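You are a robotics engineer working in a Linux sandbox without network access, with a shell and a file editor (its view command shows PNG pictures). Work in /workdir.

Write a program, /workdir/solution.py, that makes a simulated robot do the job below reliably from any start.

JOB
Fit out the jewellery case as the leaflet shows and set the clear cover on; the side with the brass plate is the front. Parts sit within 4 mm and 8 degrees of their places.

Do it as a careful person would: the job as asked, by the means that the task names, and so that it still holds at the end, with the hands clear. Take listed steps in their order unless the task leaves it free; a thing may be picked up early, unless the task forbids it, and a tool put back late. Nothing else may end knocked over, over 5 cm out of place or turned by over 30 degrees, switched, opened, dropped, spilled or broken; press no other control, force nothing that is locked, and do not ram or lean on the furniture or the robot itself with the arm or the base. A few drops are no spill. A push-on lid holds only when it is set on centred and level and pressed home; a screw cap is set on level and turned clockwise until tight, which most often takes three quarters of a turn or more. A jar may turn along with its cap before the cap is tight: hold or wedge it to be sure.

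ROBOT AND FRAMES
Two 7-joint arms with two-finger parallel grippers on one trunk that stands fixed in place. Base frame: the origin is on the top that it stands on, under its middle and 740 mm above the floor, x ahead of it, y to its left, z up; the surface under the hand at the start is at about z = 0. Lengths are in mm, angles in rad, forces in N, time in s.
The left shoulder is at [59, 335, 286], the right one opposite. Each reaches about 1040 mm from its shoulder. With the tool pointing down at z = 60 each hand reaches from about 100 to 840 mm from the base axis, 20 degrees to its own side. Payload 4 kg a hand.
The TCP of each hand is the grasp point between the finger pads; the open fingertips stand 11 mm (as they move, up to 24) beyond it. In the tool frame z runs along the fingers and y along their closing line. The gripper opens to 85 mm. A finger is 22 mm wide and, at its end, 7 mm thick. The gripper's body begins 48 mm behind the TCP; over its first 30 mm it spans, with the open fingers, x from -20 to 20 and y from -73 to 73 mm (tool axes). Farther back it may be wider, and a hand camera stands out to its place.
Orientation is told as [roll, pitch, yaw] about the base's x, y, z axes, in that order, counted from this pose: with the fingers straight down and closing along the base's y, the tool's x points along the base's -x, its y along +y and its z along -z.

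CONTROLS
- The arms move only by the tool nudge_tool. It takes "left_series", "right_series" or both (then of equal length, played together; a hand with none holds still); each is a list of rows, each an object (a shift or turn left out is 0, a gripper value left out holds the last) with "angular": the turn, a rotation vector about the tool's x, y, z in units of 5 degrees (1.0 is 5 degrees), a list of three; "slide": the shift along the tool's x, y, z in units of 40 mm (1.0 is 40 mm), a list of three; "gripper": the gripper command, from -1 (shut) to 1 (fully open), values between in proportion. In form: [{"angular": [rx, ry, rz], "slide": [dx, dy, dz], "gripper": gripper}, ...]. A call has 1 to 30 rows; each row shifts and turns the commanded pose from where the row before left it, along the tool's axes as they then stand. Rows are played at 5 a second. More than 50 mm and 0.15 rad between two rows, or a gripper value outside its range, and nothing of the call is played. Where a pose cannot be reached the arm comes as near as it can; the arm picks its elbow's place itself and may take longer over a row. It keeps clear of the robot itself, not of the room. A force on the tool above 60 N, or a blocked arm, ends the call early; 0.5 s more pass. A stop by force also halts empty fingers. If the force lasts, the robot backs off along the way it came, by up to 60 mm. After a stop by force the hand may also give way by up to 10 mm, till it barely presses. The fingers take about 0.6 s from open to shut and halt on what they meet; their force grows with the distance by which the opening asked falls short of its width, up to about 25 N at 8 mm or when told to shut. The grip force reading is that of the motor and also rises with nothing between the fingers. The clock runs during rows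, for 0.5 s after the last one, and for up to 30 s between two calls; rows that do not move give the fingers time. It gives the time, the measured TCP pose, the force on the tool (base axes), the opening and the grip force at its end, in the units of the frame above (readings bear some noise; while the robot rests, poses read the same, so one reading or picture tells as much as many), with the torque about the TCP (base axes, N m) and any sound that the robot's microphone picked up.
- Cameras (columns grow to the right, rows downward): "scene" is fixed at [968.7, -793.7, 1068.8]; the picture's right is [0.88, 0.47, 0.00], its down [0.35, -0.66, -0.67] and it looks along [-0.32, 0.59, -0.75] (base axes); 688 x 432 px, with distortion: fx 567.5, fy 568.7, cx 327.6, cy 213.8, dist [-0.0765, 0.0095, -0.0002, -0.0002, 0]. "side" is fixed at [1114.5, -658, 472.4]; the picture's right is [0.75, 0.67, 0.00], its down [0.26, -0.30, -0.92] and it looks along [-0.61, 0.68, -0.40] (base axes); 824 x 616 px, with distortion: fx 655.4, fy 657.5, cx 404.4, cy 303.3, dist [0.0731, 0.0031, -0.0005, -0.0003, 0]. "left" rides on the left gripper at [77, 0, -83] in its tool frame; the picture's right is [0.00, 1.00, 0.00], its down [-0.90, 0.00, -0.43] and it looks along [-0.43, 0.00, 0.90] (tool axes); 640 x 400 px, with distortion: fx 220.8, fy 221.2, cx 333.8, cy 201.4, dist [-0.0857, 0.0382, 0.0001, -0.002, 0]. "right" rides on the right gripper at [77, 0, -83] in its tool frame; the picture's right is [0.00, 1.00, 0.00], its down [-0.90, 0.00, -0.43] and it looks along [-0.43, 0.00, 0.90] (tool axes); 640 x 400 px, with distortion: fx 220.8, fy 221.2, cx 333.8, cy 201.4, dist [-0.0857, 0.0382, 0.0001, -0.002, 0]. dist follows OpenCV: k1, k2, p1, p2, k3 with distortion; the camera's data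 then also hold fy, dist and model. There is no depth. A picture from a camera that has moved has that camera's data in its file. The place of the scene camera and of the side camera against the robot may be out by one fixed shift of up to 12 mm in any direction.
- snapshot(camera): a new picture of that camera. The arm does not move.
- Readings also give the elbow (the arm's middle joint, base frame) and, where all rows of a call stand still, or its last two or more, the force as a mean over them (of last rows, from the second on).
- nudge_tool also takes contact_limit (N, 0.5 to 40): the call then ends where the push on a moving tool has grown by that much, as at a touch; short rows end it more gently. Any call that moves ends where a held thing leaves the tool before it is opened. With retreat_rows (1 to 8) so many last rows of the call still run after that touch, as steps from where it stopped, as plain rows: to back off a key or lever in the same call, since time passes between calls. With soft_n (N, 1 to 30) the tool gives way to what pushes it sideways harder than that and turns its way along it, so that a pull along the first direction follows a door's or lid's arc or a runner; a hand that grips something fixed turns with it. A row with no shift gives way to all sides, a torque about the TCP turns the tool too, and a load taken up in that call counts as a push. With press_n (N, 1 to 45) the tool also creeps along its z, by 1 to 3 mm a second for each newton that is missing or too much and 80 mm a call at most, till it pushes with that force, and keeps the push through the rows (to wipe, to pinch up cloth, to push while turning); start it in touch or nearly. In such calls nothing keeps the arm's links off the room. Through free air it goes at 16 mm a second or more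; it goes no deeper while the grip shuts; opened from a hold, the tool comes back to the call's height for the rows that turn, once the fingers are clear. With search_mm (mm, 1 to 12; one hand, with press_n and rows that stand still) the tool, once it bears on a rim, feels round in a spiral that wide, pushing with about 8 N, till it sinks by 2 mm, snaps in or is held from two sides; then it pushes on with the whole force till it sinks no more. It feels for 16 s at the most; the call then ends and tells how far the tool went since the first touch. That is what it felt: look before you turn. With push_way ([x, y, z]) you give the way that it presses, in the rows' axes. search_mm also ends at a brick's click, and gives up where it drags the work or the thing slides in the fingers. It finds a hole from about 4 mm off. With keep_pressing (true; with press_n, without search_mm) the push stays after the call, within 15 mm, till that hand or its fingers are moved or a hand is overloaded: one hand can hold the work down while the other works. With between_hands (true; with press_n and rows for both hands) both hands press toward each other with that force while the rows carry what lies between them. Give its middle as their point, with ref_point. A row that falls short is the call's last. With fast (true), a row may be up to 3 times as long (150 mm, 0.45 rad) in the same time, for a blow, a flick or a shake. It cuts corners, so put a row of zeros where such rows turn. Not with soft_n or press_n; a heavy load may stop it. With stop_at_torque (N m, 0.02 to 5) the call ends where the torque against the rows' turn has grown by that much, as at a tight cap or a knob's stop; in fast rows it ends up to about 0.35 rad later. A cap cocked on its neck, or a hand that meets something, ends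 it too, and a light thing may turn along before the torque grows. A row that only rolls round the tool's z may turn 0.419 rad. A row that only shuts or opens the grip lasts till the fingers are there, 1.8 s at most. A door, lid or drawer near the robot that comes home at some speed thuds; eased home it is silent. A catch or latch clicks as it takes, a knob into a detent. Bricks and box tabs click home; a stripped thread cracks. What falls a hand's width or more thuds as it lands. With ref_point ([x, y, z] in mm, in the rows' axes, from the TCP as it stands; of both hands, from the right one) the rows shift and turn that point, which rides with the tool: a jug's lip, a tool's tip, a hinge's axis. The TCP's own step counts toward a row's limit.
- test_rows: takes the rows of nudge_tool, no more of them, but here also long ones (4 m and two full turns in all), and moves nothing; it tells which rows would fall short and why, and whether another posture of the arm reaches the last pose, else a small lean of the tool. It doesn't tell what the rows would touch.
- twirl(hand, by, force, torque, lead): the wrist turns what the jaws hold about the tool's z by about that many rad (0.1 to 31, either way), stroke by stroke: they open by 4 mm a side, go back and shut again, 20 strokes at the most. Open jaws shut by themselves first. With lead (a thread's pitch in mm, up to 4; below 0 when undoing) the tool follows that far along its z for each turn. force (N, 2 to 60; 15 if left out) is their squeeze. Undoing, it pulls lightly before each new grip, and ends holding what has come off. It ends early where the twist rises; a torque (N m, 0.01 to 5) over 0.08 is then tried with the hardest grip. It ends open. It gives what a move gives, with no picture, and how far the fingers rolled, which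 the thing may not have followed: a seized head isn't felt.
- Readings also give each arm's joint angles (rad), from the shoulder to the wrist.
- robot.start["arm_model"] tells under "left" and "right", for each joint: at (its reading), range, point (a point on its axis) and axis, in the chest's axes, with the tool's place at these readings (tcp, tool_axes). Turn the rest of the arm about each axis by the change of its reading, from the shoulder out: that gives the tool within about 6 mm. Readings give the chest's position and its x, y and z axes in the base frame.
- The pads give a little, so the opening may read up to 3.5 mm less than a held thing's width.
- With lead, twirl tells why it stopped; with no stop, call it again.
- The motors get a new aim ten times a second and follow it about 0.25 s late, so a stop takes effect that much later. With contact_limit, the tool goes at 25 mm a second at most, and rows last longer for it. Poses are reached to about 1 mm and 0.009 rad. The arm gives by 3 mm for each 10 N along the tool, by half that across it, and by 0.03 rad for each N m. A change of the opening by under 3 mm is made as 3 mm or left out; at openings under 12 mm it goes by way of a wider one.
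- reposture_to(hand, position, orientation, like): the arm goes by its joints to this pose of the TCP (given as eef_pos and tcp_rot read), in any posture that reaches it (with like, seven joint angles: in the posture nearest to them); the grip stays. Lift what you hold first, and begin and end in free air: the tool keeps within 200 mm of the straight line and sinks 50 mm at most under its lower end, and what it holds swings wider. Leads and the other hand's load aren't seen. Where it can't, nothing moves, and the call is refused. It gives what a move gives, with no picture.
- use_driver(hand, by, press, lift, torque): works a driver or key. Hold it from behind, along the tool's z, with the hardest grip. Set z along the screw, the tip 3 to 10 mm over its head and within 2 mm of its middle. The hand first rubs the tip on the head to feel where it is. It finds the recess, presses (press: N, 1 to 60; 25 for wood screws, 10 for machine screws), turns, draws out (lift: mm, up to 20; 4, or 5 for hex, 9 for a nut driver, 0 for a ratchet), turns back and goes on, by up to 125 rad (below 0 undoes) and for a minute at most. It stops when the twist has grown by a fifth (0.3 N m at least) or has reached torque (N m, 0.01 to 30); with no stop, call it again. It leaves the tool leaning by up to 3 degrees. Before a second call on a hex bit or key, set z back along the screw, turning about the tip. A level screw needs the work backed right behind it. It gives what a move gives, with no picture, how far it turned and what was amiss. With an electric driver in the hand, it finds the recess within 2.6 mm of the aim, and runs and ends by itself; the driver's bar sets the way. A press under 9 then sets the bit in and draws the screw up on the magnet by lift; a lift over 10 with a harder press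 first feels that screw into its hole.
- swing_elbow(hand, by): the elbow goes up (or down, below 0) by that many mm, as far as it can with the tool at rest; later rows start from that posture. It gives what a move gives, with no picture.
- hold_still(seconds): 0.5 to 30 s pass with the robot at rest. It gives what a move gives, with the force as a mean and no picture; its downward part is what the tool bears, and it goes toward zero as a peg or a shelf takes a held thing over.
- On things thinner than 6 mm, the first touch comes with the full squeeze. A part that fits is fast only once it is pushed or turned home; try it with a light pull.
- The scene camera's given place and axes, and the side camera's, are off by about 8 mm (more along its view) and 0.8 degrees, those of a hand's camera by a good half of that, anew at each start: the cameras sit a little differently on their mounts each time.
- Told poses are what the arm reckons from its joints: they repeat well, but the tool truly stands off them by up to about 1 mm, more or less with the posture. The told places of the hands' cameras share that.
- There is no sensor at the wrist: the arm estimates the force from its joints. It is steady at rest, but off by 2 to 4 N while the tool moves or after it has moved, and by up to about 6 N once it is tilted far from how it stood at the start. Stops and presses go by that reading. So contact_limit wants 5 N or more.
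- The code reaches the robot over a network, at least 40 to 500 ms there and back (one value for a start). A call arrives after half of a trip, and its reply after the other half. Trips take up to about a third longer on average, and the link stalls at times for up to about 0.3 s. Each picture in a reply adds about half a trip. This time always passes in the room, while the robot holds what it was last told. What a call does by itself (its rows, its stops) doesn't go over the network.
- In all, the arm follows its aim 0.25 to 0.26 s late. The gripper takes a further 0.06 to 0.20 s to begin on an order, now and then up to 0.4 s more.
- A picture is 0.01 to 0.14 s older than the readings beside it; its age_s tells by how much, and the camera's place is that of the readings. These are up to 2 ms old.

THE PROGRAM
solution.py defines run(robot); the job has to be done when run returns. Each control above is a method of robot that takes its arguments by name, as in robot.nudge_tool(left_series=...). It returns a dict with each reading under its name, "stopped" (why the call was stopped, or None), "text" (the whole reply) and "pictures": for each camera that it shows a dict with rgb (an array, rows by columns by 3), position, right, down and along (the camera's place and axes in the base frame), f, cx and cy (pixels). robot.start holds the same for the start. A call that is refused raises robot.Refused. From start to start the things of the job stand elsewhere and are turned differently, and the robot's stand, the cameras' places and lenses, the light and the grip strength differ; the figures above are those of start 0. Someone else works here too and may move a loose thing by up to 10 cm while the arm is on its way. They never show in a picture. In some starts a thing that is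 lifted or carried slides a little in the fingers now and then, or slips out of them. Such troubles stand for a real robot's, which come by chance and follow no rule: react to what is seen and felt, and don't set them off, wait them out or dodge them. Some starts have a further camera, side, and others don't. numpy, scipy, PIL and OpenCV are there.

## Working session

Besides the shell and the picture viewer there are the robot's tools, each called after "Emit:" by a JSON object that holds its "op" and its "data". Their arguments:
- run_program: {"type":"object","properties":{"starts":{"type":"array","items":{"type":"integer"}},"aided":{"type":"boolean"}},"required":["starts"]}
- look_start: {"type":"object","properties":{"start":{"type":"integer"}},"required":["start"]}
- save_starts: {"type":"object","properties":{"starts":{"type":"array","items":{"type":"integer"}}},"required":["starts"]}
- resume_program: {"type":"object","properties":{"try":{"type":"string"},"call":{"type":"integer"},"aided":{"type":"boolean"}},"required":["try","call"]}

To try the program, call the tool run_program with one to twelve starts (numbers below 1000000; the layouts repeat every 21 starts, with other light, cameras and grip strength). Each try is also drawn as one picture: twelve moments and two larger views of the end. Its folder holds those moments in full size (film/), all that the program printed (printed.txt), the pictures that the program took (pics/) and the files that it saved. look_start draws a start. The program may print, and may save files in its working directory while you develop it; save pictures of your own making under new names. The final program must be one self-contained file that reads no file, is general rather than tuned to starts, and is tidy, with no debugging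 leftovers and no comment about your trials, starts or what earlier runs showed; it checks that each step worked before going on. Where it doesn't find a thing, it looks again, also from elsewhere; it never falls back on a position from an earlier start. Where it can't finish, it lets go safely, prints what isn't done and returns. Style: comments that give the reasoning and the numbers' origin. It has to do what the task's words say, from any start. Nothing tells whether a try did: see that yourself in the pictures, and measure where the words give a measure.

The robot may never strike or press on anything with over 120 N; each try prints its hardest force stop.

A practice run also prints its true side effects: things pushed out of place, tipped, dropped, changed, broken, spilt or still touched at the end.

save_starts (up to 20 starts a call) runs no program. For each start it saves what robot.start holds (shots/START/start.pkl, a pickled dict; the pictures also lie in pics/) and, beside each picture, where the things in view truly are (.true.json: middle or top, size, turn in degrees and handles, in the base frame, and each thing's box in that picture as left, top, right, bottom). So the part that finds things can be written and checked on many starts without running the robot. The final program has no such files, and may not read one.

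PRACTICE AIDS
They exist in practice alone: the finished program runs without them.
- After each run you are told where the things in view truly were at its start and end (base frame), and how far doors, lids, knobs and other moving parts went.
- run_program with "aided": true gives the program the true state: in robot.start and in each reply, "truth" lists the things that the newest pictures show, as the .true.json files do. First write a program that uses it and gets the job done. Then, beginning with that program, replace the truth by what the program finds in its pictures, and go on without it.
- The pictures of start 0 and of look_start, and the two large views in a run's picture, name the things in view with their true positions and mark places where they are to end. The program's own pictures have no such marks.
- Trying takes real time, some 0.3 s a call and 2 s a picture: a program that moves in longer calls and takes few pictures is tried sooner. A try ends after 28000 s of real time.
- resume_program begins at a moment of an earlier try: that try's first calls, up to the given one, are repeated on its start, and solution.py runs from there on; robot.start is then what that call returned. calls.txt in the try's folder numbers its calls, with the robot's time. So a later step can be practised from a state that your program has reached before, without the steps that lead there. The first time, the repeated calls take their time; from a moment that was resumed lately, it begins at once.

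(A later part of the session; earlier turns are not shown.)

```bash
cd /workdir; ls; wc -l dev/*.py; cat dev/build.py; cat dev/p1_base.py dev/p2_parts.py
```

```text
dev
dev_v1
pics
runs
shots
solution.py
start0
v
    16 dev/build.py
    16 dev/cam.py
    73 dev/collect.py
    19 dev/collect2.py
    61 dev/devhooks.py
    43 dev/dv.py
    56 dev/extra.py
    37 dev/fit0.py
    11 dev/leaf.py
    27 dev/mlib.py
    18 dev/mont.py
   207 dev/p1_base.py
    34 dev/p2_parts.py
   209 dev/p3_see.py
   188 dev/p4_find.py
   123 dev/p5_arm.py
    59 dev/p6_grips.py
   435 dev/p7_job.py
     3 dev/show.py
     8 dev/t1.py
    35 dev/t10.py
    15 dev/t11.py
     9 dev/t12.py
    36 dev/t13.py
     8 dev/t14.py
    10 dev/t15.py
    16 dev/t16.py
     7 dev/t17.py
    12 dev/t18.py
    33 dev/t19.py
    46 dev/t2.py
    19 dev/t20.py
     6 dev/t21.py
    29 dev/t22.py
    15 dev/t3.py
    53 dev/t4.py
     8 dev/t5.py
    12 dev/t6.py
    25 dev/t7.py
    18 dev/t8.py
    17 dev/t9.py
    17 dev/truth.py
  2089 total
import glob,sys,pickle,base64
s=''.join(open(f).read() for f in sorted(glob.glob('/workdir/dev/p[0-9]_*.py')))
if 'final' in sys.argv:
    L=s.splitlines(True);out=[]
    for i,l in enumerate(L):
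        if l.rstrip().endswith('# dev'): continue
        if i and 'if not restore(job)' in L[i-1]: l=l[4:]
        out.append(l)
    s=''.join(out)
else:
    s+=open('/workdir/dev/devhooks.py').read()
    if 'resume' in sys.argv:
        run,call=sys.argv[2],int(sys.argv[3]);ck=pickle.load(open(f'/workdir/runs/{run}/ck.pkl','rb'));print(list(ck));st=dict(ck[call],call=call)
        s+='import base64\n_state=pickle.loads(base64.b64decode(%r))\n'%base64.b64encode(pickle.dumps(st)).decode()
    if 'extra' in sys.argv: s+=open('/workdir/dev/extra.py').read()
compile(s,'solution.py','exec');open('/workdir/solution.py','w').write(s);print(len(s.splitlines()),'lines')
"""Fits out the jewellery case as its leaflet shows and sets the clear cover on.

Everything is measured with the hands' cameras, by fitting the outlines of known shapes to the
pictures. Lengths are in mm and angles in rad; a pose is a 4 x 4 matrix in the base frame.
"""
import collections
import functools
import itertools
import math

import cv2
import numpy as np
from scipy.spatial import ConvexHull
from scipy.spatial.transform import Rotation

DEG = math.pi / 180
DOWN = np.diag([-1.0, 1.0, -1.0])  # the tool's axes at roll = pitch = yaw = 0
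inv = np.linalg.inv
norm = np.linalg.norm


# ------------------------------------------------------------------------------------ poses

def pose(place=(0, 0, 0), axes=np.eye(3)):
    T = np.eye(4)
    T[:3, :3], T[:3, 3] = axes, place
    return T


def shift(x=0.0, y=0.0, z=0.0):
    return pose((x, y, z))


def turn(x=0.0, y=0.0, z=0.0):
    """The turn by a rotation vector, as a pose."""
    return pose(axes=Rotation.from_rotvec((x, y, z)).as_matrix())


def apply(T, points):
    return np.asarray(points, float) @ T[:3, :3].T + T[:3, 3]


def rotvec(T):
    return Rotation.from_matrix(T[:3, :3]).as_rotvec()


def heading(v):
    return math.atan2(v[1], v[0])


def lean(T):
    """How far a pose's z is from upright."""
    return math.acos(np.clip(T[2, 2], -1, 1))


def pointing_down(place, yaw, tilt=0.0):
    """A tool pose; a tilt above 0 swings the fingers toward the side that the camera is on."""
    return shift(*place) @ turn(z=yaw) @ pose(axes=DOWN) @ turn(y=tilt)


def unit(v):
    return v / np.maximum(norm(v, axis=-1, keepdims=True), 1e-9)


def ramp(value, low, high):
    return np.clip((value - low) / (high - low), 0, 1)


# ----------------------------------------------------------------------------------- shapes

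class Solid:
    """The convex hull of some points."""

    def __init__(self, points):
        self.points = np.array(points, float)
        self.hull = ConvexHull(self.points)
        self.planes = np.unique(self.hull.equations.round(6), axis=0)

    def edges(self):
        """Yields the two ends of each edge and the normals of the faces that meet there."""
        normals = self.hull.equations[:, :3]
        for i, (corners, others) in enumerate(zip(self.hull.simplices, self.hull.neighbors)):
            for k, j in enumerate(others):
                if j > i and normals[i] @ normals[j] < 0.9999:
                    yield *self.points[np.delete(corners, k)], normals[i], normals[j]

    def distance(self, points):
        """Distance from the surface, below 0 inside; too small only off the corners."""
        return (points @ self.planes[:, :3].T + self.planes[:, 3]).max(axis=-1)

    def span(self, origin, rays):
        """Where origin + t * ray enters and leaves the solid; it misses where enters > leaves."""
        rate = rays @ self.planes[:, :3].T
        t = -(self.planes[:, :3] @ origin + self.planes[:, 3]) / np.where(rate == 0, 1e-12, rate)
        return np.where(rate < 0, t, -np.inf).max(axis=1), np.where(rate >= 0, t, np.inf).min(axis=1)


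def box(xs, ys, zs):
    return Solid(list(itertools.product(xs, ys, zs)))


def lathe(*rings):
    """A solid of revolution about z, from (radius, z) pairs."""
    angles = np.arange(20) * math.pi / 10
    return Solid([(r * math.cos(a), r * math.sin(a), z) for r, z in rings for a in angles])


def loaf(length, width, height, radius):
    """A block round its middle with flat ends across x and the two upper long edges rounded."""
    arc = [(width / 2 - radius * (1 - math.cos(a)), height / 2 - radius * (1 - math.sin(a)))
           for a in np.linspace(0, math.pi / 2, 7)]
    profile = arc + [(width / 2, -height / 2)]
    return Solid([(x, s * y, z) for x in (-length / 2, length / 2) for s in (-1, 1) for y, z in profile])


class Shape:
    """A rigid thing made of convex solids, with sample points along its edges."""

    def __init__(self, name, colour, solids, spacing=3.0):
        self.name, self.colour, self.solids = name, colour, solids
        self.corners = np.vstack([s.points for s in solids])
        self.low, self.high = self.corners.min(axis=0), self.corners.max(axis=0)
        self.middle, self.radius = (self.low + self.high) / 2, norm(self.high - self.low) / 2
        samples = []
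        for solid in solids:
            for a, b, one, other in solid.edges():
                count = max(1, round(norm(b - a) / spacing))
                samples += [(a + (b - a) * (k + 0.5) / count, unit(b - a), one, other) for k in range(count)]
        points, _, one, other = samples = np.array(samples).transpose(1, 0, 2)
        # Of the four quarters round a real edge one is filled (a ridge) or three are (a nook).
        filled = sum(self.distance(points + 0.2 * (i * one + j * other)) < 0
                     for i in (-1, 1) for j in (-1, 1))
        self.sharp = (one * other).sum(axis=1) < 0.7
        real = np.where(self.sharp, filled % 2 == 1, self.distance(points + 0.1 * (one + other)) > 0)
        self.points, self.along, self.one, self.other = samples[:, real]
        self.sharp = self.sharp[real]

    def distance(self, points):
        return np.min([s.distance(points) for s in self.solids], axis=0)

    def blocks(self, origin, points, reach=1.0):
        """Which sight lines from origin meet the shape before reach times the way to the points."""
        met = np.zeros(len(points), bool)
        for solid in self.solids:
            enters, leaves = solid.span(origin, points - origin)
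            met |= (enters < leaves - 1e-4) & (enters < reach) & (leaves > 0)
        return met

    def outline(self, origin, pixel):
        """The edge samples seen from origin, given the angle that a pixel takes up.

        Gives their indices, the way across each edge (outward on the contour), and which lie on
        the contour. Inner edges within 3.5 pixels of the contour would be taken for it.
        """
        rays = self.points - origin
        facing = (rays * self.one).sum(axis=1) < 0, (rays * self.other).sum(axis=1) < 0
        index = np.flatnonzero(np.where(self.sharp, facing[0] | facing[1], facing[0] != facing[1]))
        points, rays = self.points[index], rays[index]
        across = unit(np.cross(rays, self.along[index]))
        across *= np.where((across * (self.one + self.other)[index]).sum(axis=1) < 0, -1, 1)[:, None]
        step = across * pixel * norm(rays, axis=1, keepdims=True)
        contour = ~self.blocks(origin, points + 0.3 * step, np.inf)
        inner = self.blocks(origin, points + 3.5 * step, np.inf) & self.blocks(origin, points - 3.5 * step, np.inf)
        keep = ~self.blocks(origin, points, 0.995) & (contour | inner & self.sharp[index])
        return index[keep], across[keep], contour[keep]


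class Thing:
    """A shape at a pose."""

    def __init__(self, shape, T):
        self.shape, self.T = shape, T

    @property
    def middle(self):
        return apply(self.T, self.shape.middle)

    def distance(self, points):
        return self.shape.distance(apply(inv(self.T), points))

    def near_sight(self, origin, target, radius):
        """Whether it comes within radius of the straight line from origin to target."""
        way = target - origin
        along = np.clip((self.middle - origin) @ way / max(way @ way, 1e-9), 0, 1)
        return norm(origin + along * way - self.middle) < radius + self.shape.radius


def tip_reach(gap):
    """How far the fingertips stand beyond the TCP: they swing on 57 mm links, 11 mm when open."""
    return math.sqrt(57 ** 2 - (gap / 2 - 5.5) ** 2) - 32.4


def gripper(gap):
    """The gripper at an opening, in the tool frame, traced from the hand cameras' pictures."""
    tip, face = tip_reach(gap), gap / 2
    solids = [box((-38, 38), (-45, 45), (-170, -66)), box((-20, 20), (-45, 45), (-70, -48))]
    for side in (-1, 1):
        def slices(*rows):
            return Solid([(x, side * y, z) for half, ys, z in rows for x in (-half, half) for y in ys])
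        solids += [slices((11, (face, face + 7.5), tip), (11, (face, face + 7.5), tip - 38)),
                   slices((7, (face, face + 7.5), tip - 8), (7, (face, face + 15), tip - 38)),
                   slices((14, (face + 1, face + 15), tip - 37), (14, (face + 1, face + 33), tip - 47),
                          (14, (face + 1, face + 33), tip - 57)),
                   slices((20, (face + 1, face + 15), tip - 40), (20, (face + 1, face + 33), tip - 52),
                          (20, (6, 70), -80))]
    return solids


# The sizes of the kit were measured by fitting these shapes to close pictures from many sides.
# The case's frame lies under its middle, with x along its length and the brass plate toward -y.
PLINTH, RIM, FLOOR = 10.0, 38.0, 12.3
CASE = Shape("case", "dark", [
    box((-117, 117), (-82, 82), (0, PLINTH)), box((-100, 100), (-65, 65), (PLINTH, FLOOR)),
    *(box((-106.2, 106.2), (s * 65, s * 71.2), (PLINTH, RIM)) for s in (-1, 1)),
    *(box((s * 100, s * 106.2), (-65, 65), (PLINTH, RIM)) for s in (-1, 1))], spacing=4)
LONG = Shape("long divider", "wood", [box((-102.5, 102.5), (-2, 2), (-12, 0)), *(
    box(xs, (-2, 2), (0, 12)) for xs in ((-102.5, -53.5), (-48.5, -2.5), (2.5, 48.5), (53.5, 102.5)))], spacing=2)
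SHORT = Shape("short divider", "wood", [box((-67.5, 67.5), (-2, 2), (-12, 12))], spacing=2)
ROLL = Shape("ring roll", "teal", [loaf(44.2, 30, 36.8, 13.5)], spacing=2)
PILLOW = Shape("watch pillow", "pink", [loaf(44.2, 59.8, 36.8, 14)], spacing=2)
CONE = Shape("ring cone", "white", [box((-22.3, 22.3), (-30, 30), (0, 6)),
                                    lathe((11.8, 6), (7.9, 41), (4.1, 46.5))], spacing=2)
KNOB = Shape("knob", "mauve", [lathe((7, 62.4), (11, 66.4), (11, 78), (7, 82))], spacing=2)
COVER = Shape("cover", "glass", [box((-111.7, 111.7), (-77, 77), (0, 55)), *KNOB.solids], spacing=3)
DIVIDERS = LONG, SHORT

# The leaflet's steps in their order: each part with its seat in the case's frame. Dividers at
# x = 0 and +-51 and at y = 0 leave cells of 47 x 63 mm inside the lining.
STEPS = [(LONG, shift(0, 0, FLOOR + 12)),
         *((SHORT, shift(x, 0, FLOOR + 12) @ turn(z=math.pi / 2)) for x in (0, -51, 51)),
         *((ROLL, shift(x, y, FLOOR + 18.4)) for x in (-25.5, 76.5) for y in (-49.5, -19)),
         (CONE, shift(-76.5, -33.5, FLOOR)),
         *((PILLOW, shift(x, 33.5, FLOOR + 18.4)) for x in (-76.5, 25.5)),
         (COVER, shift(0, 0, FLOOR))]


@functools.lru_cache(None)
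def case_with(dividers):
    """The case and its first so many dividers as one shape: their bright edges are the clearest."""
    solids = [Solid(apply(seat, solid.points)) for shape, seat in STEPS[:dividers] for solid in shape.solids]
    return Shape("case", "dark", CASE.solids + solids, spacing=4)
```

```bash
cd /workdir; cat dev/p3_see.py dev/p4_find.py
```

```text
# ---------------------------------------------------------------------------------- pictures

class Eye:
    """What is known about one hand's camera at this start."""

    def __init__(self):
        self.fix = np.eye(4)  # from its told pose to its true one
        self.doubt = 7.0      # how far off it may still be
        self.table = None     # the table's colour as it sees it, for its white balance


class View:
    """One picture of a hand's camera, with the tool's pose and opening at the time."""

    def __init__(self, picture, eye, tool, gap):
        self.eye, self.tool, self.gap = eye, tool, gap
        self.rgb = np.asarray(picture["rgb"], np.float32)
        axes = np.stack([picture["right"], picture["down"], picture["along"]], axis=1)
        self.told = pose(picture["position"], Rotation.from_matrix(axes).as_matrix())
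        self.focal = np.array([picture["f"], picture.get("fy", picture["f"])])
        self.centre = np.array([picture["cx"], picture["cy"]])
        self.dist = picture.get("dist", (0, 0, 0, 0, 0))
        self.maps = {}
        if eye.table is None:
            eye.table = self.table_colour()

    @property
    def pose(self):
        return self.told @ self.eye.fix

    def pixels(self, local):
        """Where points given in the camera's frame show, by OpenCV's lens model."""
        k1, k2, p1, p2, k3 = self.dist
        x, y = np.moveaxis(np.clip(local[..., :2] / np.maximum(local[..., 2:], 1.0), -3, 3), -1, 0)
        r2 = x * x + y * y
        radial = 1 + r2 * (k1 + r2 * (k2 + r2 * k3))
        bent = (x * radial + 2 * p1 * x * y + p2 * (r2 + 2 * x * x),
                y * radial + p1 * (r2 + 2 * y * y) + 2 * p2 * x * y)
        return np.stack(bent, axis=-1) * self.focal + self.centre

    def project(self, points):
        return self.pixels(apply(inv(self.pose), points))

    @staticmethod
    def read(image, pixels):
        """An image's values at pixels, interpolated; 0 outside."""
        flat = pixels.reshape(-1, 2).astype(np.float32)
        grid = np.resize(flat, (len(flat) // 1024 + 1, 1024, 2))  # remap takes only so many columns
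        values = cv2.remap(image, grid, None, cv2.INTER_LINEAR).reshape(-1, *image.shape[2:])
        return values[:len(flat)].reshape(pixels.shape[:-1] + image.shape[2:])

    def free(self, pixels):
        """Which pixels lie in the picture and clear of the hand's own fingers."""
        key = "free", self.eye.doubt
        if key not in self.maps:
            mask = np.zeros(self.rgb.shape[:2], np.uint8)
            mask[4:-4, 4:-4] = 1
            for solid in gripper(self.gap):
                points = np.vstack([np.linspace(a, b, 12) for a, b, _, _ in solid.edges()])
                local = apply(inv(self.pose) @ self.tool, points)
                outline = cv2.convexHull(self.pixels(local[local[:, 2] > 25]).clip(-900, 1500).astype(np.int32))
                cv2.fillConvexPoly(mask, outline, 0)
            size = 2 * round(2.5 * self.eye.doubt) + 1  # a millimetre at the fingers is 2.5 pixels
            self.maps[key] = cv2.erode(mask, np.ones((size, size)), borderValue=1).astype(np.float32)
            self.maps[key][[0, 1, 2, 3, -4, -3, -2, -1]] = 0
        return self.read(self.maps[key], pixels) > 0.9

    def table_colour(self):
        """The median of the bright, warm pixels over the strip where the kit is laid out."""
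        x, y = np.meshgrid(np.arange(330, 640, 6), np.arange(-450, 600, 6))
        pixels = self.project(np.stack([x, y, 0 * x], axis=-1).reshape(-1, 3))
        logs = np.log(self.read(self.rgb, pixels[self.free(pixels)]) + 6)
        warm = (logs[:, 0] - logs[:, 2] > 0.2) & (logs[:, 1] - logs[:, 2] > 0.1)
        bright = logs[:, 1] > np.percentile(logs[:, 1], 55)
        return np.median(logs[warm & bright] if (warm & bright).sum() > 50 else logs[bright], axis=0)

    def ratios(self):
        """Log ratios against the table's colour: red - green, blue - green, and green."""
        logs = np.log(cv2.GaussianBlur(self.rgb, (0, 0), 0.7) + 6) - self.eye.table
        red, blue, light = logs[..., 0] - logs[..., 1], logs[..., 2] - logs[..., 1], logs[..., 1]
        table = light[(abs(red) < 0.05) & (abs(blue) < 0.07) & (light > -0.5)]
        return red, blue, light - (np.percentile(table, 70) if len(table) > 3000 else 0)  # the exposure varies

    def likeness(self, colour):
        """How much each pixel looks like a material, from 0 to 1.

        The ratios measure: rolls (-.7, .23, -.3), pillows (.18, .37, 0), the knob (.11, .31, -.5),
        the lining (.33, .42, -.9), boards (-.18, .31, -.6), the cone (-.12, .2, .15), dividers 0.
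        """
        if colour not in self.maps:
            red, blue, light = self.ratios
            magenta = ramp(red, -0.02, 0.1) * ramp(blue, 0.14, 0.28)
            self.maps[colour] = {
                "teal": lambda: ramp(red, -0.27, -0.45),
                "pink": lambda: magenta * (0.6 + 0.4 * ramp(light, -1.1, -0.4)),
                "mauve": lambda: magenta,
                "dark": lambda: np.max([ramp(light, -0.1, -1.0), magenta, self.likeness("teal")], axis=0),
                "white": lambda: ramp(light, -0.5, -0.05) * ramp(blue, 0.06, 0.15) * ramp(red, 0.04, -0.03),
                "board": lambda: ramp(red, -0.05, -0.12) * ramp(red, -0.4, -0.3) * ramp(blue, 0.18, 0.26),
                "wood": lambda: ramp(blue, 0.27, 0.15) * ramp(red, -0.25, -0.15) * ramp(light, -1.6, -1.1),
            }[colour]().astype(np.float32)
        return self.maps[colour]


def find_edges(view, shape, T, reach, others=()):
    """Looks within reach pixels of the outline of shape at pose T for the picture's edges.

    A wide search takes only the contour, where the shape's material ends. A narrow one takes any
    change of colour, which places an edge without bias. others are things that may hide it.
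    Gives, for all samples in sight: their indices, normals in the picture, offsets, and strengths.
    """
    camera = view.pose[:3, 3]
    index, across, contour = shape.outline(apply(inv(T), camera), 1 / view.focal[0])
    points = shape.points[index]
    world = apply(T, points)
    pixels = view.project(world)
    tangent = view.project(apply(T, points + 0.1 * shape.along[index])) - pixels
    normal = unit(tangent[:, ::-1] * (1, -1))
    normal *= np.sign(((view.project(apply(T, points + 0.1 * across)) - pixels) * normal).sum(axis=1))[:, None]
    wide = reach > 3 and shape.colour != "glass"
    keep = view.free(pixels) & (contour | (not wide))
    for other in others:
        if other.shape is not COVER and other.near_sight(camera, apply(T, shape.middle), shape.radius):
            back = inv(other.T)
            for nudge in (-1.5, 1.5):
                beside = world + nudge * across @ T[:3, :3].T
                keep &= ~other.shape.blocks(apply(back, camera), apply(back, beside), 0.97)
    index, pixels, normal = index[keep], pixels[keep], normal[keep]

    steps = np.arange(-reach - 1.5, reach + 1.51, 0.5)
    lines = pixels[:, None] + steps[:, None] * normal[:, None]
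    image = view.likeness(shape.colour) if wide else view.rgb
    sideways = normal[:, None, ::-1] * (1, -1)
    profile = sum(view.read(image, lines + k * sideways) for k in (-1.5, 0, 1.5)) / 3
    change = profile[:, 4:] - profile[:, :-4]  # over 2 pixels, about the width of the blur
    strength = -60 * change if wide else norm(change, axis=-1)
    steps = steps[2:-2]
    peak = (strength[:, 1:-1] >= strength[:, :-2]) & (strength[:, 1:-1] >= strength[:, 2:])
    merit = peak * strength[:, 1:-1] * np.exp(-0.5 * (steps[1:-1] / reach) ** 2)
    best, rows = merit.argmax(axis=1) + 1, np.arange(len(index))
    before, top, after = (strength[rows, best + k] for k in (-1, 0, 1))
    offset = steps[best] + 0.25 * np.clip((before - after) / np.minimum(before - 2 * top + after, -1e-6), -2, 2)
    found = peak[rows, best - 1] & view.free(pixels + offset[:, None] * normal)
    return index, normal, offset, np.where(found, np.maximum(top, 0), 0)


# Spreads of a pose: three turns, three shifts. Hundreds of samples outweigh all but very small ones.
FREE = (0.2, 0.2, 0.5, 50, 50, 5)
FLAT = (0.0005, 0.0005, 0.5, 50, 50, 0.02)   # flat on something of known height
UPRIGHT = (0.002, 0.002, 0.5, 50, 50, 0.5)   # the same, with room for the arm's own error
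MOUNT = (0.01, 0.01, 0.01, 4, 4, 8)          # a hand's camera: 0.5 degrees and 4 mm, more along its view


def fit(shape, views, T, spread, reaches=(10, 6, 4, 2.5, 2, 1.5), axes=np.eye(3), others=(), eye=None):
    """Moves the pose T till the shape's outline lies on the edges in the views.

    spread tells how far it may go, about and along axes. With eye, that camera's place on its
    mount is fitted too. Gives the pose and the share of the outline that lies on an edge.
    """
    prior, support = T, 0.0
    stiffness = 1 / np.square(np.r_[spread, MOUNT if eye else [1e-6] * 6])
    for reach in reaches:
        matches = [(view, *find_edges(view, shape, T, reach, others)) for view in views]
        aims = [view.project(apply(T, shape.points[index])) + offset[:, None] * normal
                for view, index, normal, offset, _ in matches]
        for width in (reach, 0.5 * reach, 0.3 * reach):
            gone = np.zeros(12)
            gone[:6] = np.r_[rotvec(T @ inv(prior)) @ axes, (T - prior)[:3, 3] @ axes]
            if eye:
                gone[6:] = np.r_[rotvec(eye.fix), eye.fix[:3, 3]]
            matrix, pull, hits = np.diag(stiffness), -stiffness * gone, []
            for (view, index, normal, _, strength), aim in zip(matches, aims):
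                world = apply(T, shape.points[index])
                local = apply(inv(view.pose), world)
                pixels = view.pixels(local)
                miss = ((aim - pixels) * normal).sum(axis=1)
                slope = np.stack([((view.pixels(local + step) - pixels) * normal).sum(axis=1) * 100
                                  for step in np.eye(3) / 100], axis=1)
                outer = slope @ view.pose[:3, :3].T
                jacobian = np.hstack([np.cross(world - T[:3, 3], outer) @ axes, outer @ axes,
                                      -np.cross(local, slope), -slope])
                # Neighbouring samples err alike, so each counts as a 1 pixel measurement at best.
                weight = ramp(strength, 3, 20) / (1 + (miss / width) ** 2) ** 2
                matrix += jacobian.T @ (jacobian * weight[:, None])
                pull += jacobian.T @ (weight * miss)
                hits.append((strength > 5) & (abs(miss) < max(1.0, 0.3 * reach)))
            step = np.linalg.solve(matrix, pull)
            T = pose(T[:3, 3] + axes @ step[3:6], turn(*axes @ step[:3])[:3, :3] @ T[:3, :3])
            if eye:
                eye.fix = eye.fix @ shift(*step[9:]) @ turn(*step[6:9])
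            hits = np.concatenate(hits)
            support = hits.sum() / max(len(hits), 25)
    return T, support



def least_support(shape, views, T, others=()):
    """The share of an outline that lies on edges, in the worst view and of its worst direction.

    A fit that has slid along one set of edges, or suits one view alone, comes out low.
    """
    shares = []
    for view in views:
        index, _, offset, strength = find_edges(view, shape, T, 1.5, others)
        hits, way = (strength > 10) & (abs(offset) < 1.2), np.argmax(abs(shape.along[index]), axis=1)
        shares += [hits[way == k].mean() for k in (0, 1) if (way == k).sum() >= 15]
    return min(shares, default=0.0)


# ---------------------------------------------------------------------------- finding things

CELL = 2.0    # the grain of maps from above
BOARD = 6.0   # the thickness of the two boards
FOUND = 0.45  # real things fit with merits over 0.6, look-alikes under 0.4

# Heights at which a thing is solid over its footprint, be it on the table or on a board.
LEVELS = {CASE: (14, 35), LONG: (8, 27), SHORT: (8, 27), ROLL: (10, 26), PILLOW: (10, 26),
          CONE: (9,), KNOB: (77,)}


def round_about(place, radius):
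    """A region: its least and greatest x, and its least and greatest y."""
    return place[0] - radius, place[0] + radius, place[1] - radius, place[1] + radius


def map_from_above(views, colour, levels, region):
    """For each cell of a region, how much all the levels over it look like a material."""
    x, y = np.meshgrid(np.arange(*region[:2], CELL), np.arange(*region[2:], CELL))
    total, count = np.zeros(x.shape, np.float32), np.zeros(x.shape, np.float32)
    for view in views:
        pixels = view.project(np.stack([np.stack([x, y, 0 * x + z], axis=-1) for z in levels]))
        weight = view.free(pixels).all(axis=0) / (1 + (np.hypot(x - view.pose[0, 3], y - view.pose[1, 3]) / 250) ** 4)
        total += weight * view.read(view.likeness(colour), pixels).min(axis=0)
        count += weight
    return x, y, total / np.maximum(count, 0.05)


def leaflet_edge(views):
    """The x of the leaflet's foot: nothing else is so white over 200 mm."""
    x, _, white = map_from_above(views, "white", (2,), (200, 500, -500, 650))
    return float(np.max(x[cv2.blur(white, (3, 100)) > 0.6], initial=230))


def footprints(shape, views, region, most):
    """Up to most places (x, y, yaw) where the map from above matches a shape's footprint."""
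    x, y, likeness = map_from_above(views, shape.colour, LEVELS[shape], region)
    cells = np.stack([x, y, 0 * x], axis=-1)
    half = shape.high[:2]
    steps = np.arange(-(norm(half) // CELL) - 9, norm(half) // CELL + 10) * CELL
    grid = np.stack([*np.meshgrid(steps, steps), np.zeros((len(steps),) * 2)], axis=-1)
    yaws = np.arange(0, math.pi, 4 / norm(half))
    match = []
    for yaw in yaws:
        local = apply(turn(z=-yaw), grid)[..., :2]
        outside = (abs(local) - half).max(axis=-1)
        inside, around = outside < (-10 if shape is CASE else 0.5), (outside > 7) & (outside < 14)
        quarters = [around & (local * signs > 0).all(axis=-1) for signs in itertools.product((-1, 1), repeat=2)]
        match.append(cv2.filter2D(likeness, -1, inside / inside.sum())
                     - np.max([cv2.filter2D(likeness, -1, quarter / quarter.sum()) for quarter in quarters], axis=0))
    best, which = np.max(match, axis=0), np.argmax(match, axis=0)
    places = []
    while len(places) < most and best.max() > 0.05:
        k = np.unravel_index(best.argmax(), best.shape)
        places.append((x[k], y[k], yaws[which[k]], best[k]))
        local = apply(inv(shift(x[k], y[k]) @ turn(z=yaws[which[k]])), cells)
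        best[(abs(local[..., :2]) < half + 12).all(axis=-1)] = 0
    return places


def nearest_views(views, place, count):
    """The views that show a place, the closest first."""
    ring = np.add(place, [(0, 0, 0), (10, 10, 0), (10, -10, 0), (-10, 10, 0), (-10, -10, 0)])
    showing = [view for view in views if view.free(view.project(ring)).sum() >= 3]
    return sorted(showing, key=lambda view: norm(view.pose[:3, 3] - place))[:count]


def contrast(shape, views, T, others=()):
    """How much more a shape's contour has its material's colour inside than outside.

    Of a divider the worst quarter counts, so that a short one can't pass for the long one.
    """
    values, quarters = [], []
    borders = np.array([-0.5, 0, 0.5] if shape in DIVIDERS else []) * shape.high[0]
    for view in views:
        index, normal, _, _ = find_edges(view, shape, T, 3.1, others)
        pixels, likeness = view.project(apply(T, shape.points[index])), view.likeness(shape.colour)
        inside = np.maximum(view.read(likeness, pixels - 1.3 * normal), view.read(likeness, pixels - 3 * normal))
        values.extend(inside - view.read(likeness, pixels + 2.5 * normal))
        quarters.extend(np.digitize(shape.points[index, 0], borders))
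    values, quarters = np.array(values), np.array(quarters)
    return min((values[quarters == k].mean() for k in range(4) if (quarters == k).sum() > 4), default=1.0)


def resting(shape, attitude, x, y, yaw, level):
    """The pose in which a shape, turned by attitude, lies on a level with its middle over x, y."""
    corners = apply(attitude, shape.corners)
    middle = (corners.min(axis=0) + corners.max(axis=0)) / 2
    return shift(x, y, level) @ turn(z=yaw) @ shift(-middle[0], -middle[1], -corners[:, 2].min()) @ attitude


def apart(shape, A, B):
    """The most that a corner of a shape differs between two poses."""
    return norm(apply(A, shape.corners) - apply(B, shape.corners), axis=1).max()


def laid_flat(shape, T, level):
    """The pose nearest to T in which a shape has one of its sides flat on a level."""
    k = np.argmax(abs(T[2, :3]))
    up = T[:3, k] * np.sign(T[2, k])
    T = pose(T[:3, 3], turn(*unit(np.cross(up, (0, 0, 1))) * math.acos(min(up[2], 1)))[:3, :3] @ T[:3, :3])
    return shift(z=level - apply(T, shape.corners)[:, 2].min()) @ T


def ground(views, place, others):
    """The levels that a thing over a place can lie on, by what is seen round it."""
    if any(other.shape is CASE and other.distance(np.array([*place[:2], 5])) < 0 for other in others):
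        return [FLOOR, FLOOR + 24, RIM]
    angles = np.arange(24) * 15 * DEG
    ring = np.stack([place[0] + 40 * np.cos(angles), place[1] + 40 * np.sin(angles), 0 * angles + BOARD], axis=1)
    board, table = (sum(view.read(view.likeness(colour), view.project(ring)).sum() for view in views)
                    for colour in ("board", "wood"))
    return [0] * int(board < 1.5 * table + 2) + [BOARD] * int(board > 0.15 * table)


def refit(shape, views, T, others=(), reaches=(6, 4, 2.5, 2, 1.5)):
    """Fits a thing that is about at T; gives its pose and a merit up to 1."""
    if shape is COVER:
        T, _ = fit(KNOB, views, T, (0.002, 0.002, 0.002, 50, 50, 2), reaches, others=others)
        T, support = fit(COVER, views, T, (0.002, 0.002, 0.1, 5, 5, 1), (3, 2.5, 2, 1.5), others=others)
        return T, min(1.0, 1.5 * support) * ramp(contrast(KNOB, views, T, others), 0, 0.4)
    if shape in DIVIDERS:  # too thin to show a roll about their length
        T, support = fit(shape, views, T, (0.002, 0.2, 0.2, 50, 50, 50), reaches, T[:3, :3], others)
    else:
        T, support = fit(shape, views, T, FREE, reaches, others=others)
    # A free fit tilts by some degrees to please stray edges, so it has to beat a flat one clearly.
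    results = [(T, support - 0.08)]
    for level in ground(views, apply(T, shape.middle), others):
        flat = laid_flat(shape, T, level)
        if abs(flat[2, 3] - T[2, 3]) < 10:
            results.append(fit(shape, views, flat, FLAT, (6, 4, 2.5, 2, 1.5), others=others))
    T, support = max(results, key=lambda result: result[1])
    return T, support * ramp(contrast(shape, views, T, others), 0, 0.4)


def fit_at(shape, views, x, y, yaw, others=()):
    """Fits a thing that lies about x, y in whichever way; gives its pose and a merit up to 1."""
    if shape is COVER:  # the knob gives its place; take the turn that its faint edges agree with best
        T, _ = fit(KNOB, views, shift(x, y, BOARD), (0.002, 0.002, 0.002, 50, 50, 2), (8, 5, 3, 2), others=others)
        T = max((T @ turn(z=yaw) for yaw in np.arange(0, math.pi, 2 * DEG)),
                key=lambda T: sum(ramp(find_edges(view, COVER, T, 2.5)[3], 2, 8).sum() for view in views))
        return refit(COVER, views, T, others)
    tries = [(np.eye(4), yaw)]
    if shape in (ROLL, PILLOW, CONE):
        tries += [(np.eye(4), yaw + k * math.pi / 4) for k in (2, 1, 3)]
    if shape in (ROLL, PILLOW):
        tries += [(attitude, yaw + k * math.pi / 2) for k in range(4)
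                  for attitude in (turn(x=math.pi / 2), turn(y=math.pi / 2))]
    best = np.eye(4), -1.0
    for attitude, yaw in tries:
        T = resting(shape, attitude, x, y, yaw, 0 if shape is CASE else BOARD)
        T, merit = refit(shape, views, fit(shape, views, T, UPRIGHT, (12, 8), others=others)[0], others)
        merit -= 0.08 * (lean(T) > 0.5)  # most things stand upright
        best = max(best, (T, merit), key=lambda result: result[1])
        if merit > 0.8:
            break
    return best


def search(shape, views, region, most, others=()):
    """Up to most things of a shape in a region, the best first, that are none of the others."""
    results = []
    for x, y, yaw, match in footprints(KNOB if shape is COVER else shape, views, region, most + 5):
        near = nearest_views(views, (x, y, 75 if shape is COVER else 20), 3)
        if near:
            T, merit = fit_at(shape, near, x, y, yaw, others)
            if merit > FOUND:
                results.append((merit + 0.5 * match, Thing(shape, T)))
    found = []
    for _, thing in sorted(results, key=lambda result: -result[0]):
        if all(other.distance(thing.middle[None]) > 4 for other in (*others, *found)):
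            found.append(thing)
    return found[:most]


def sits(shape, views, seat, others):
    """Whether a part is seen at a pose, as it would be when fully down."""
    if shape is COVER:
        T, merit = refit(COVER, views, seat, others)
        note("  check", merit, inv(seat) @ T, true(Thing(shape, T)))  # dev
        return merit > FOUND and apart(COVER, T, seat) < 5
    T, support = fit(shape, views, seat, FLAT, (3, 2.5, 2, 1.5), others=others)
    # In the case's shade, pillows and the cone differ too little in colour from their cells.
    coloured = shape in (PILLOW, CONE) or min(contrast(shape, [view], T, others) for view in views) > 0.2
    note("  check", support, [contrast(shape, [view], T, others) for view in views], inv(seat) @ T, true(Thing(shape, T)))  # dev
    return support > 0.6 and coloured and apart(shape, T, seat) < 4
```

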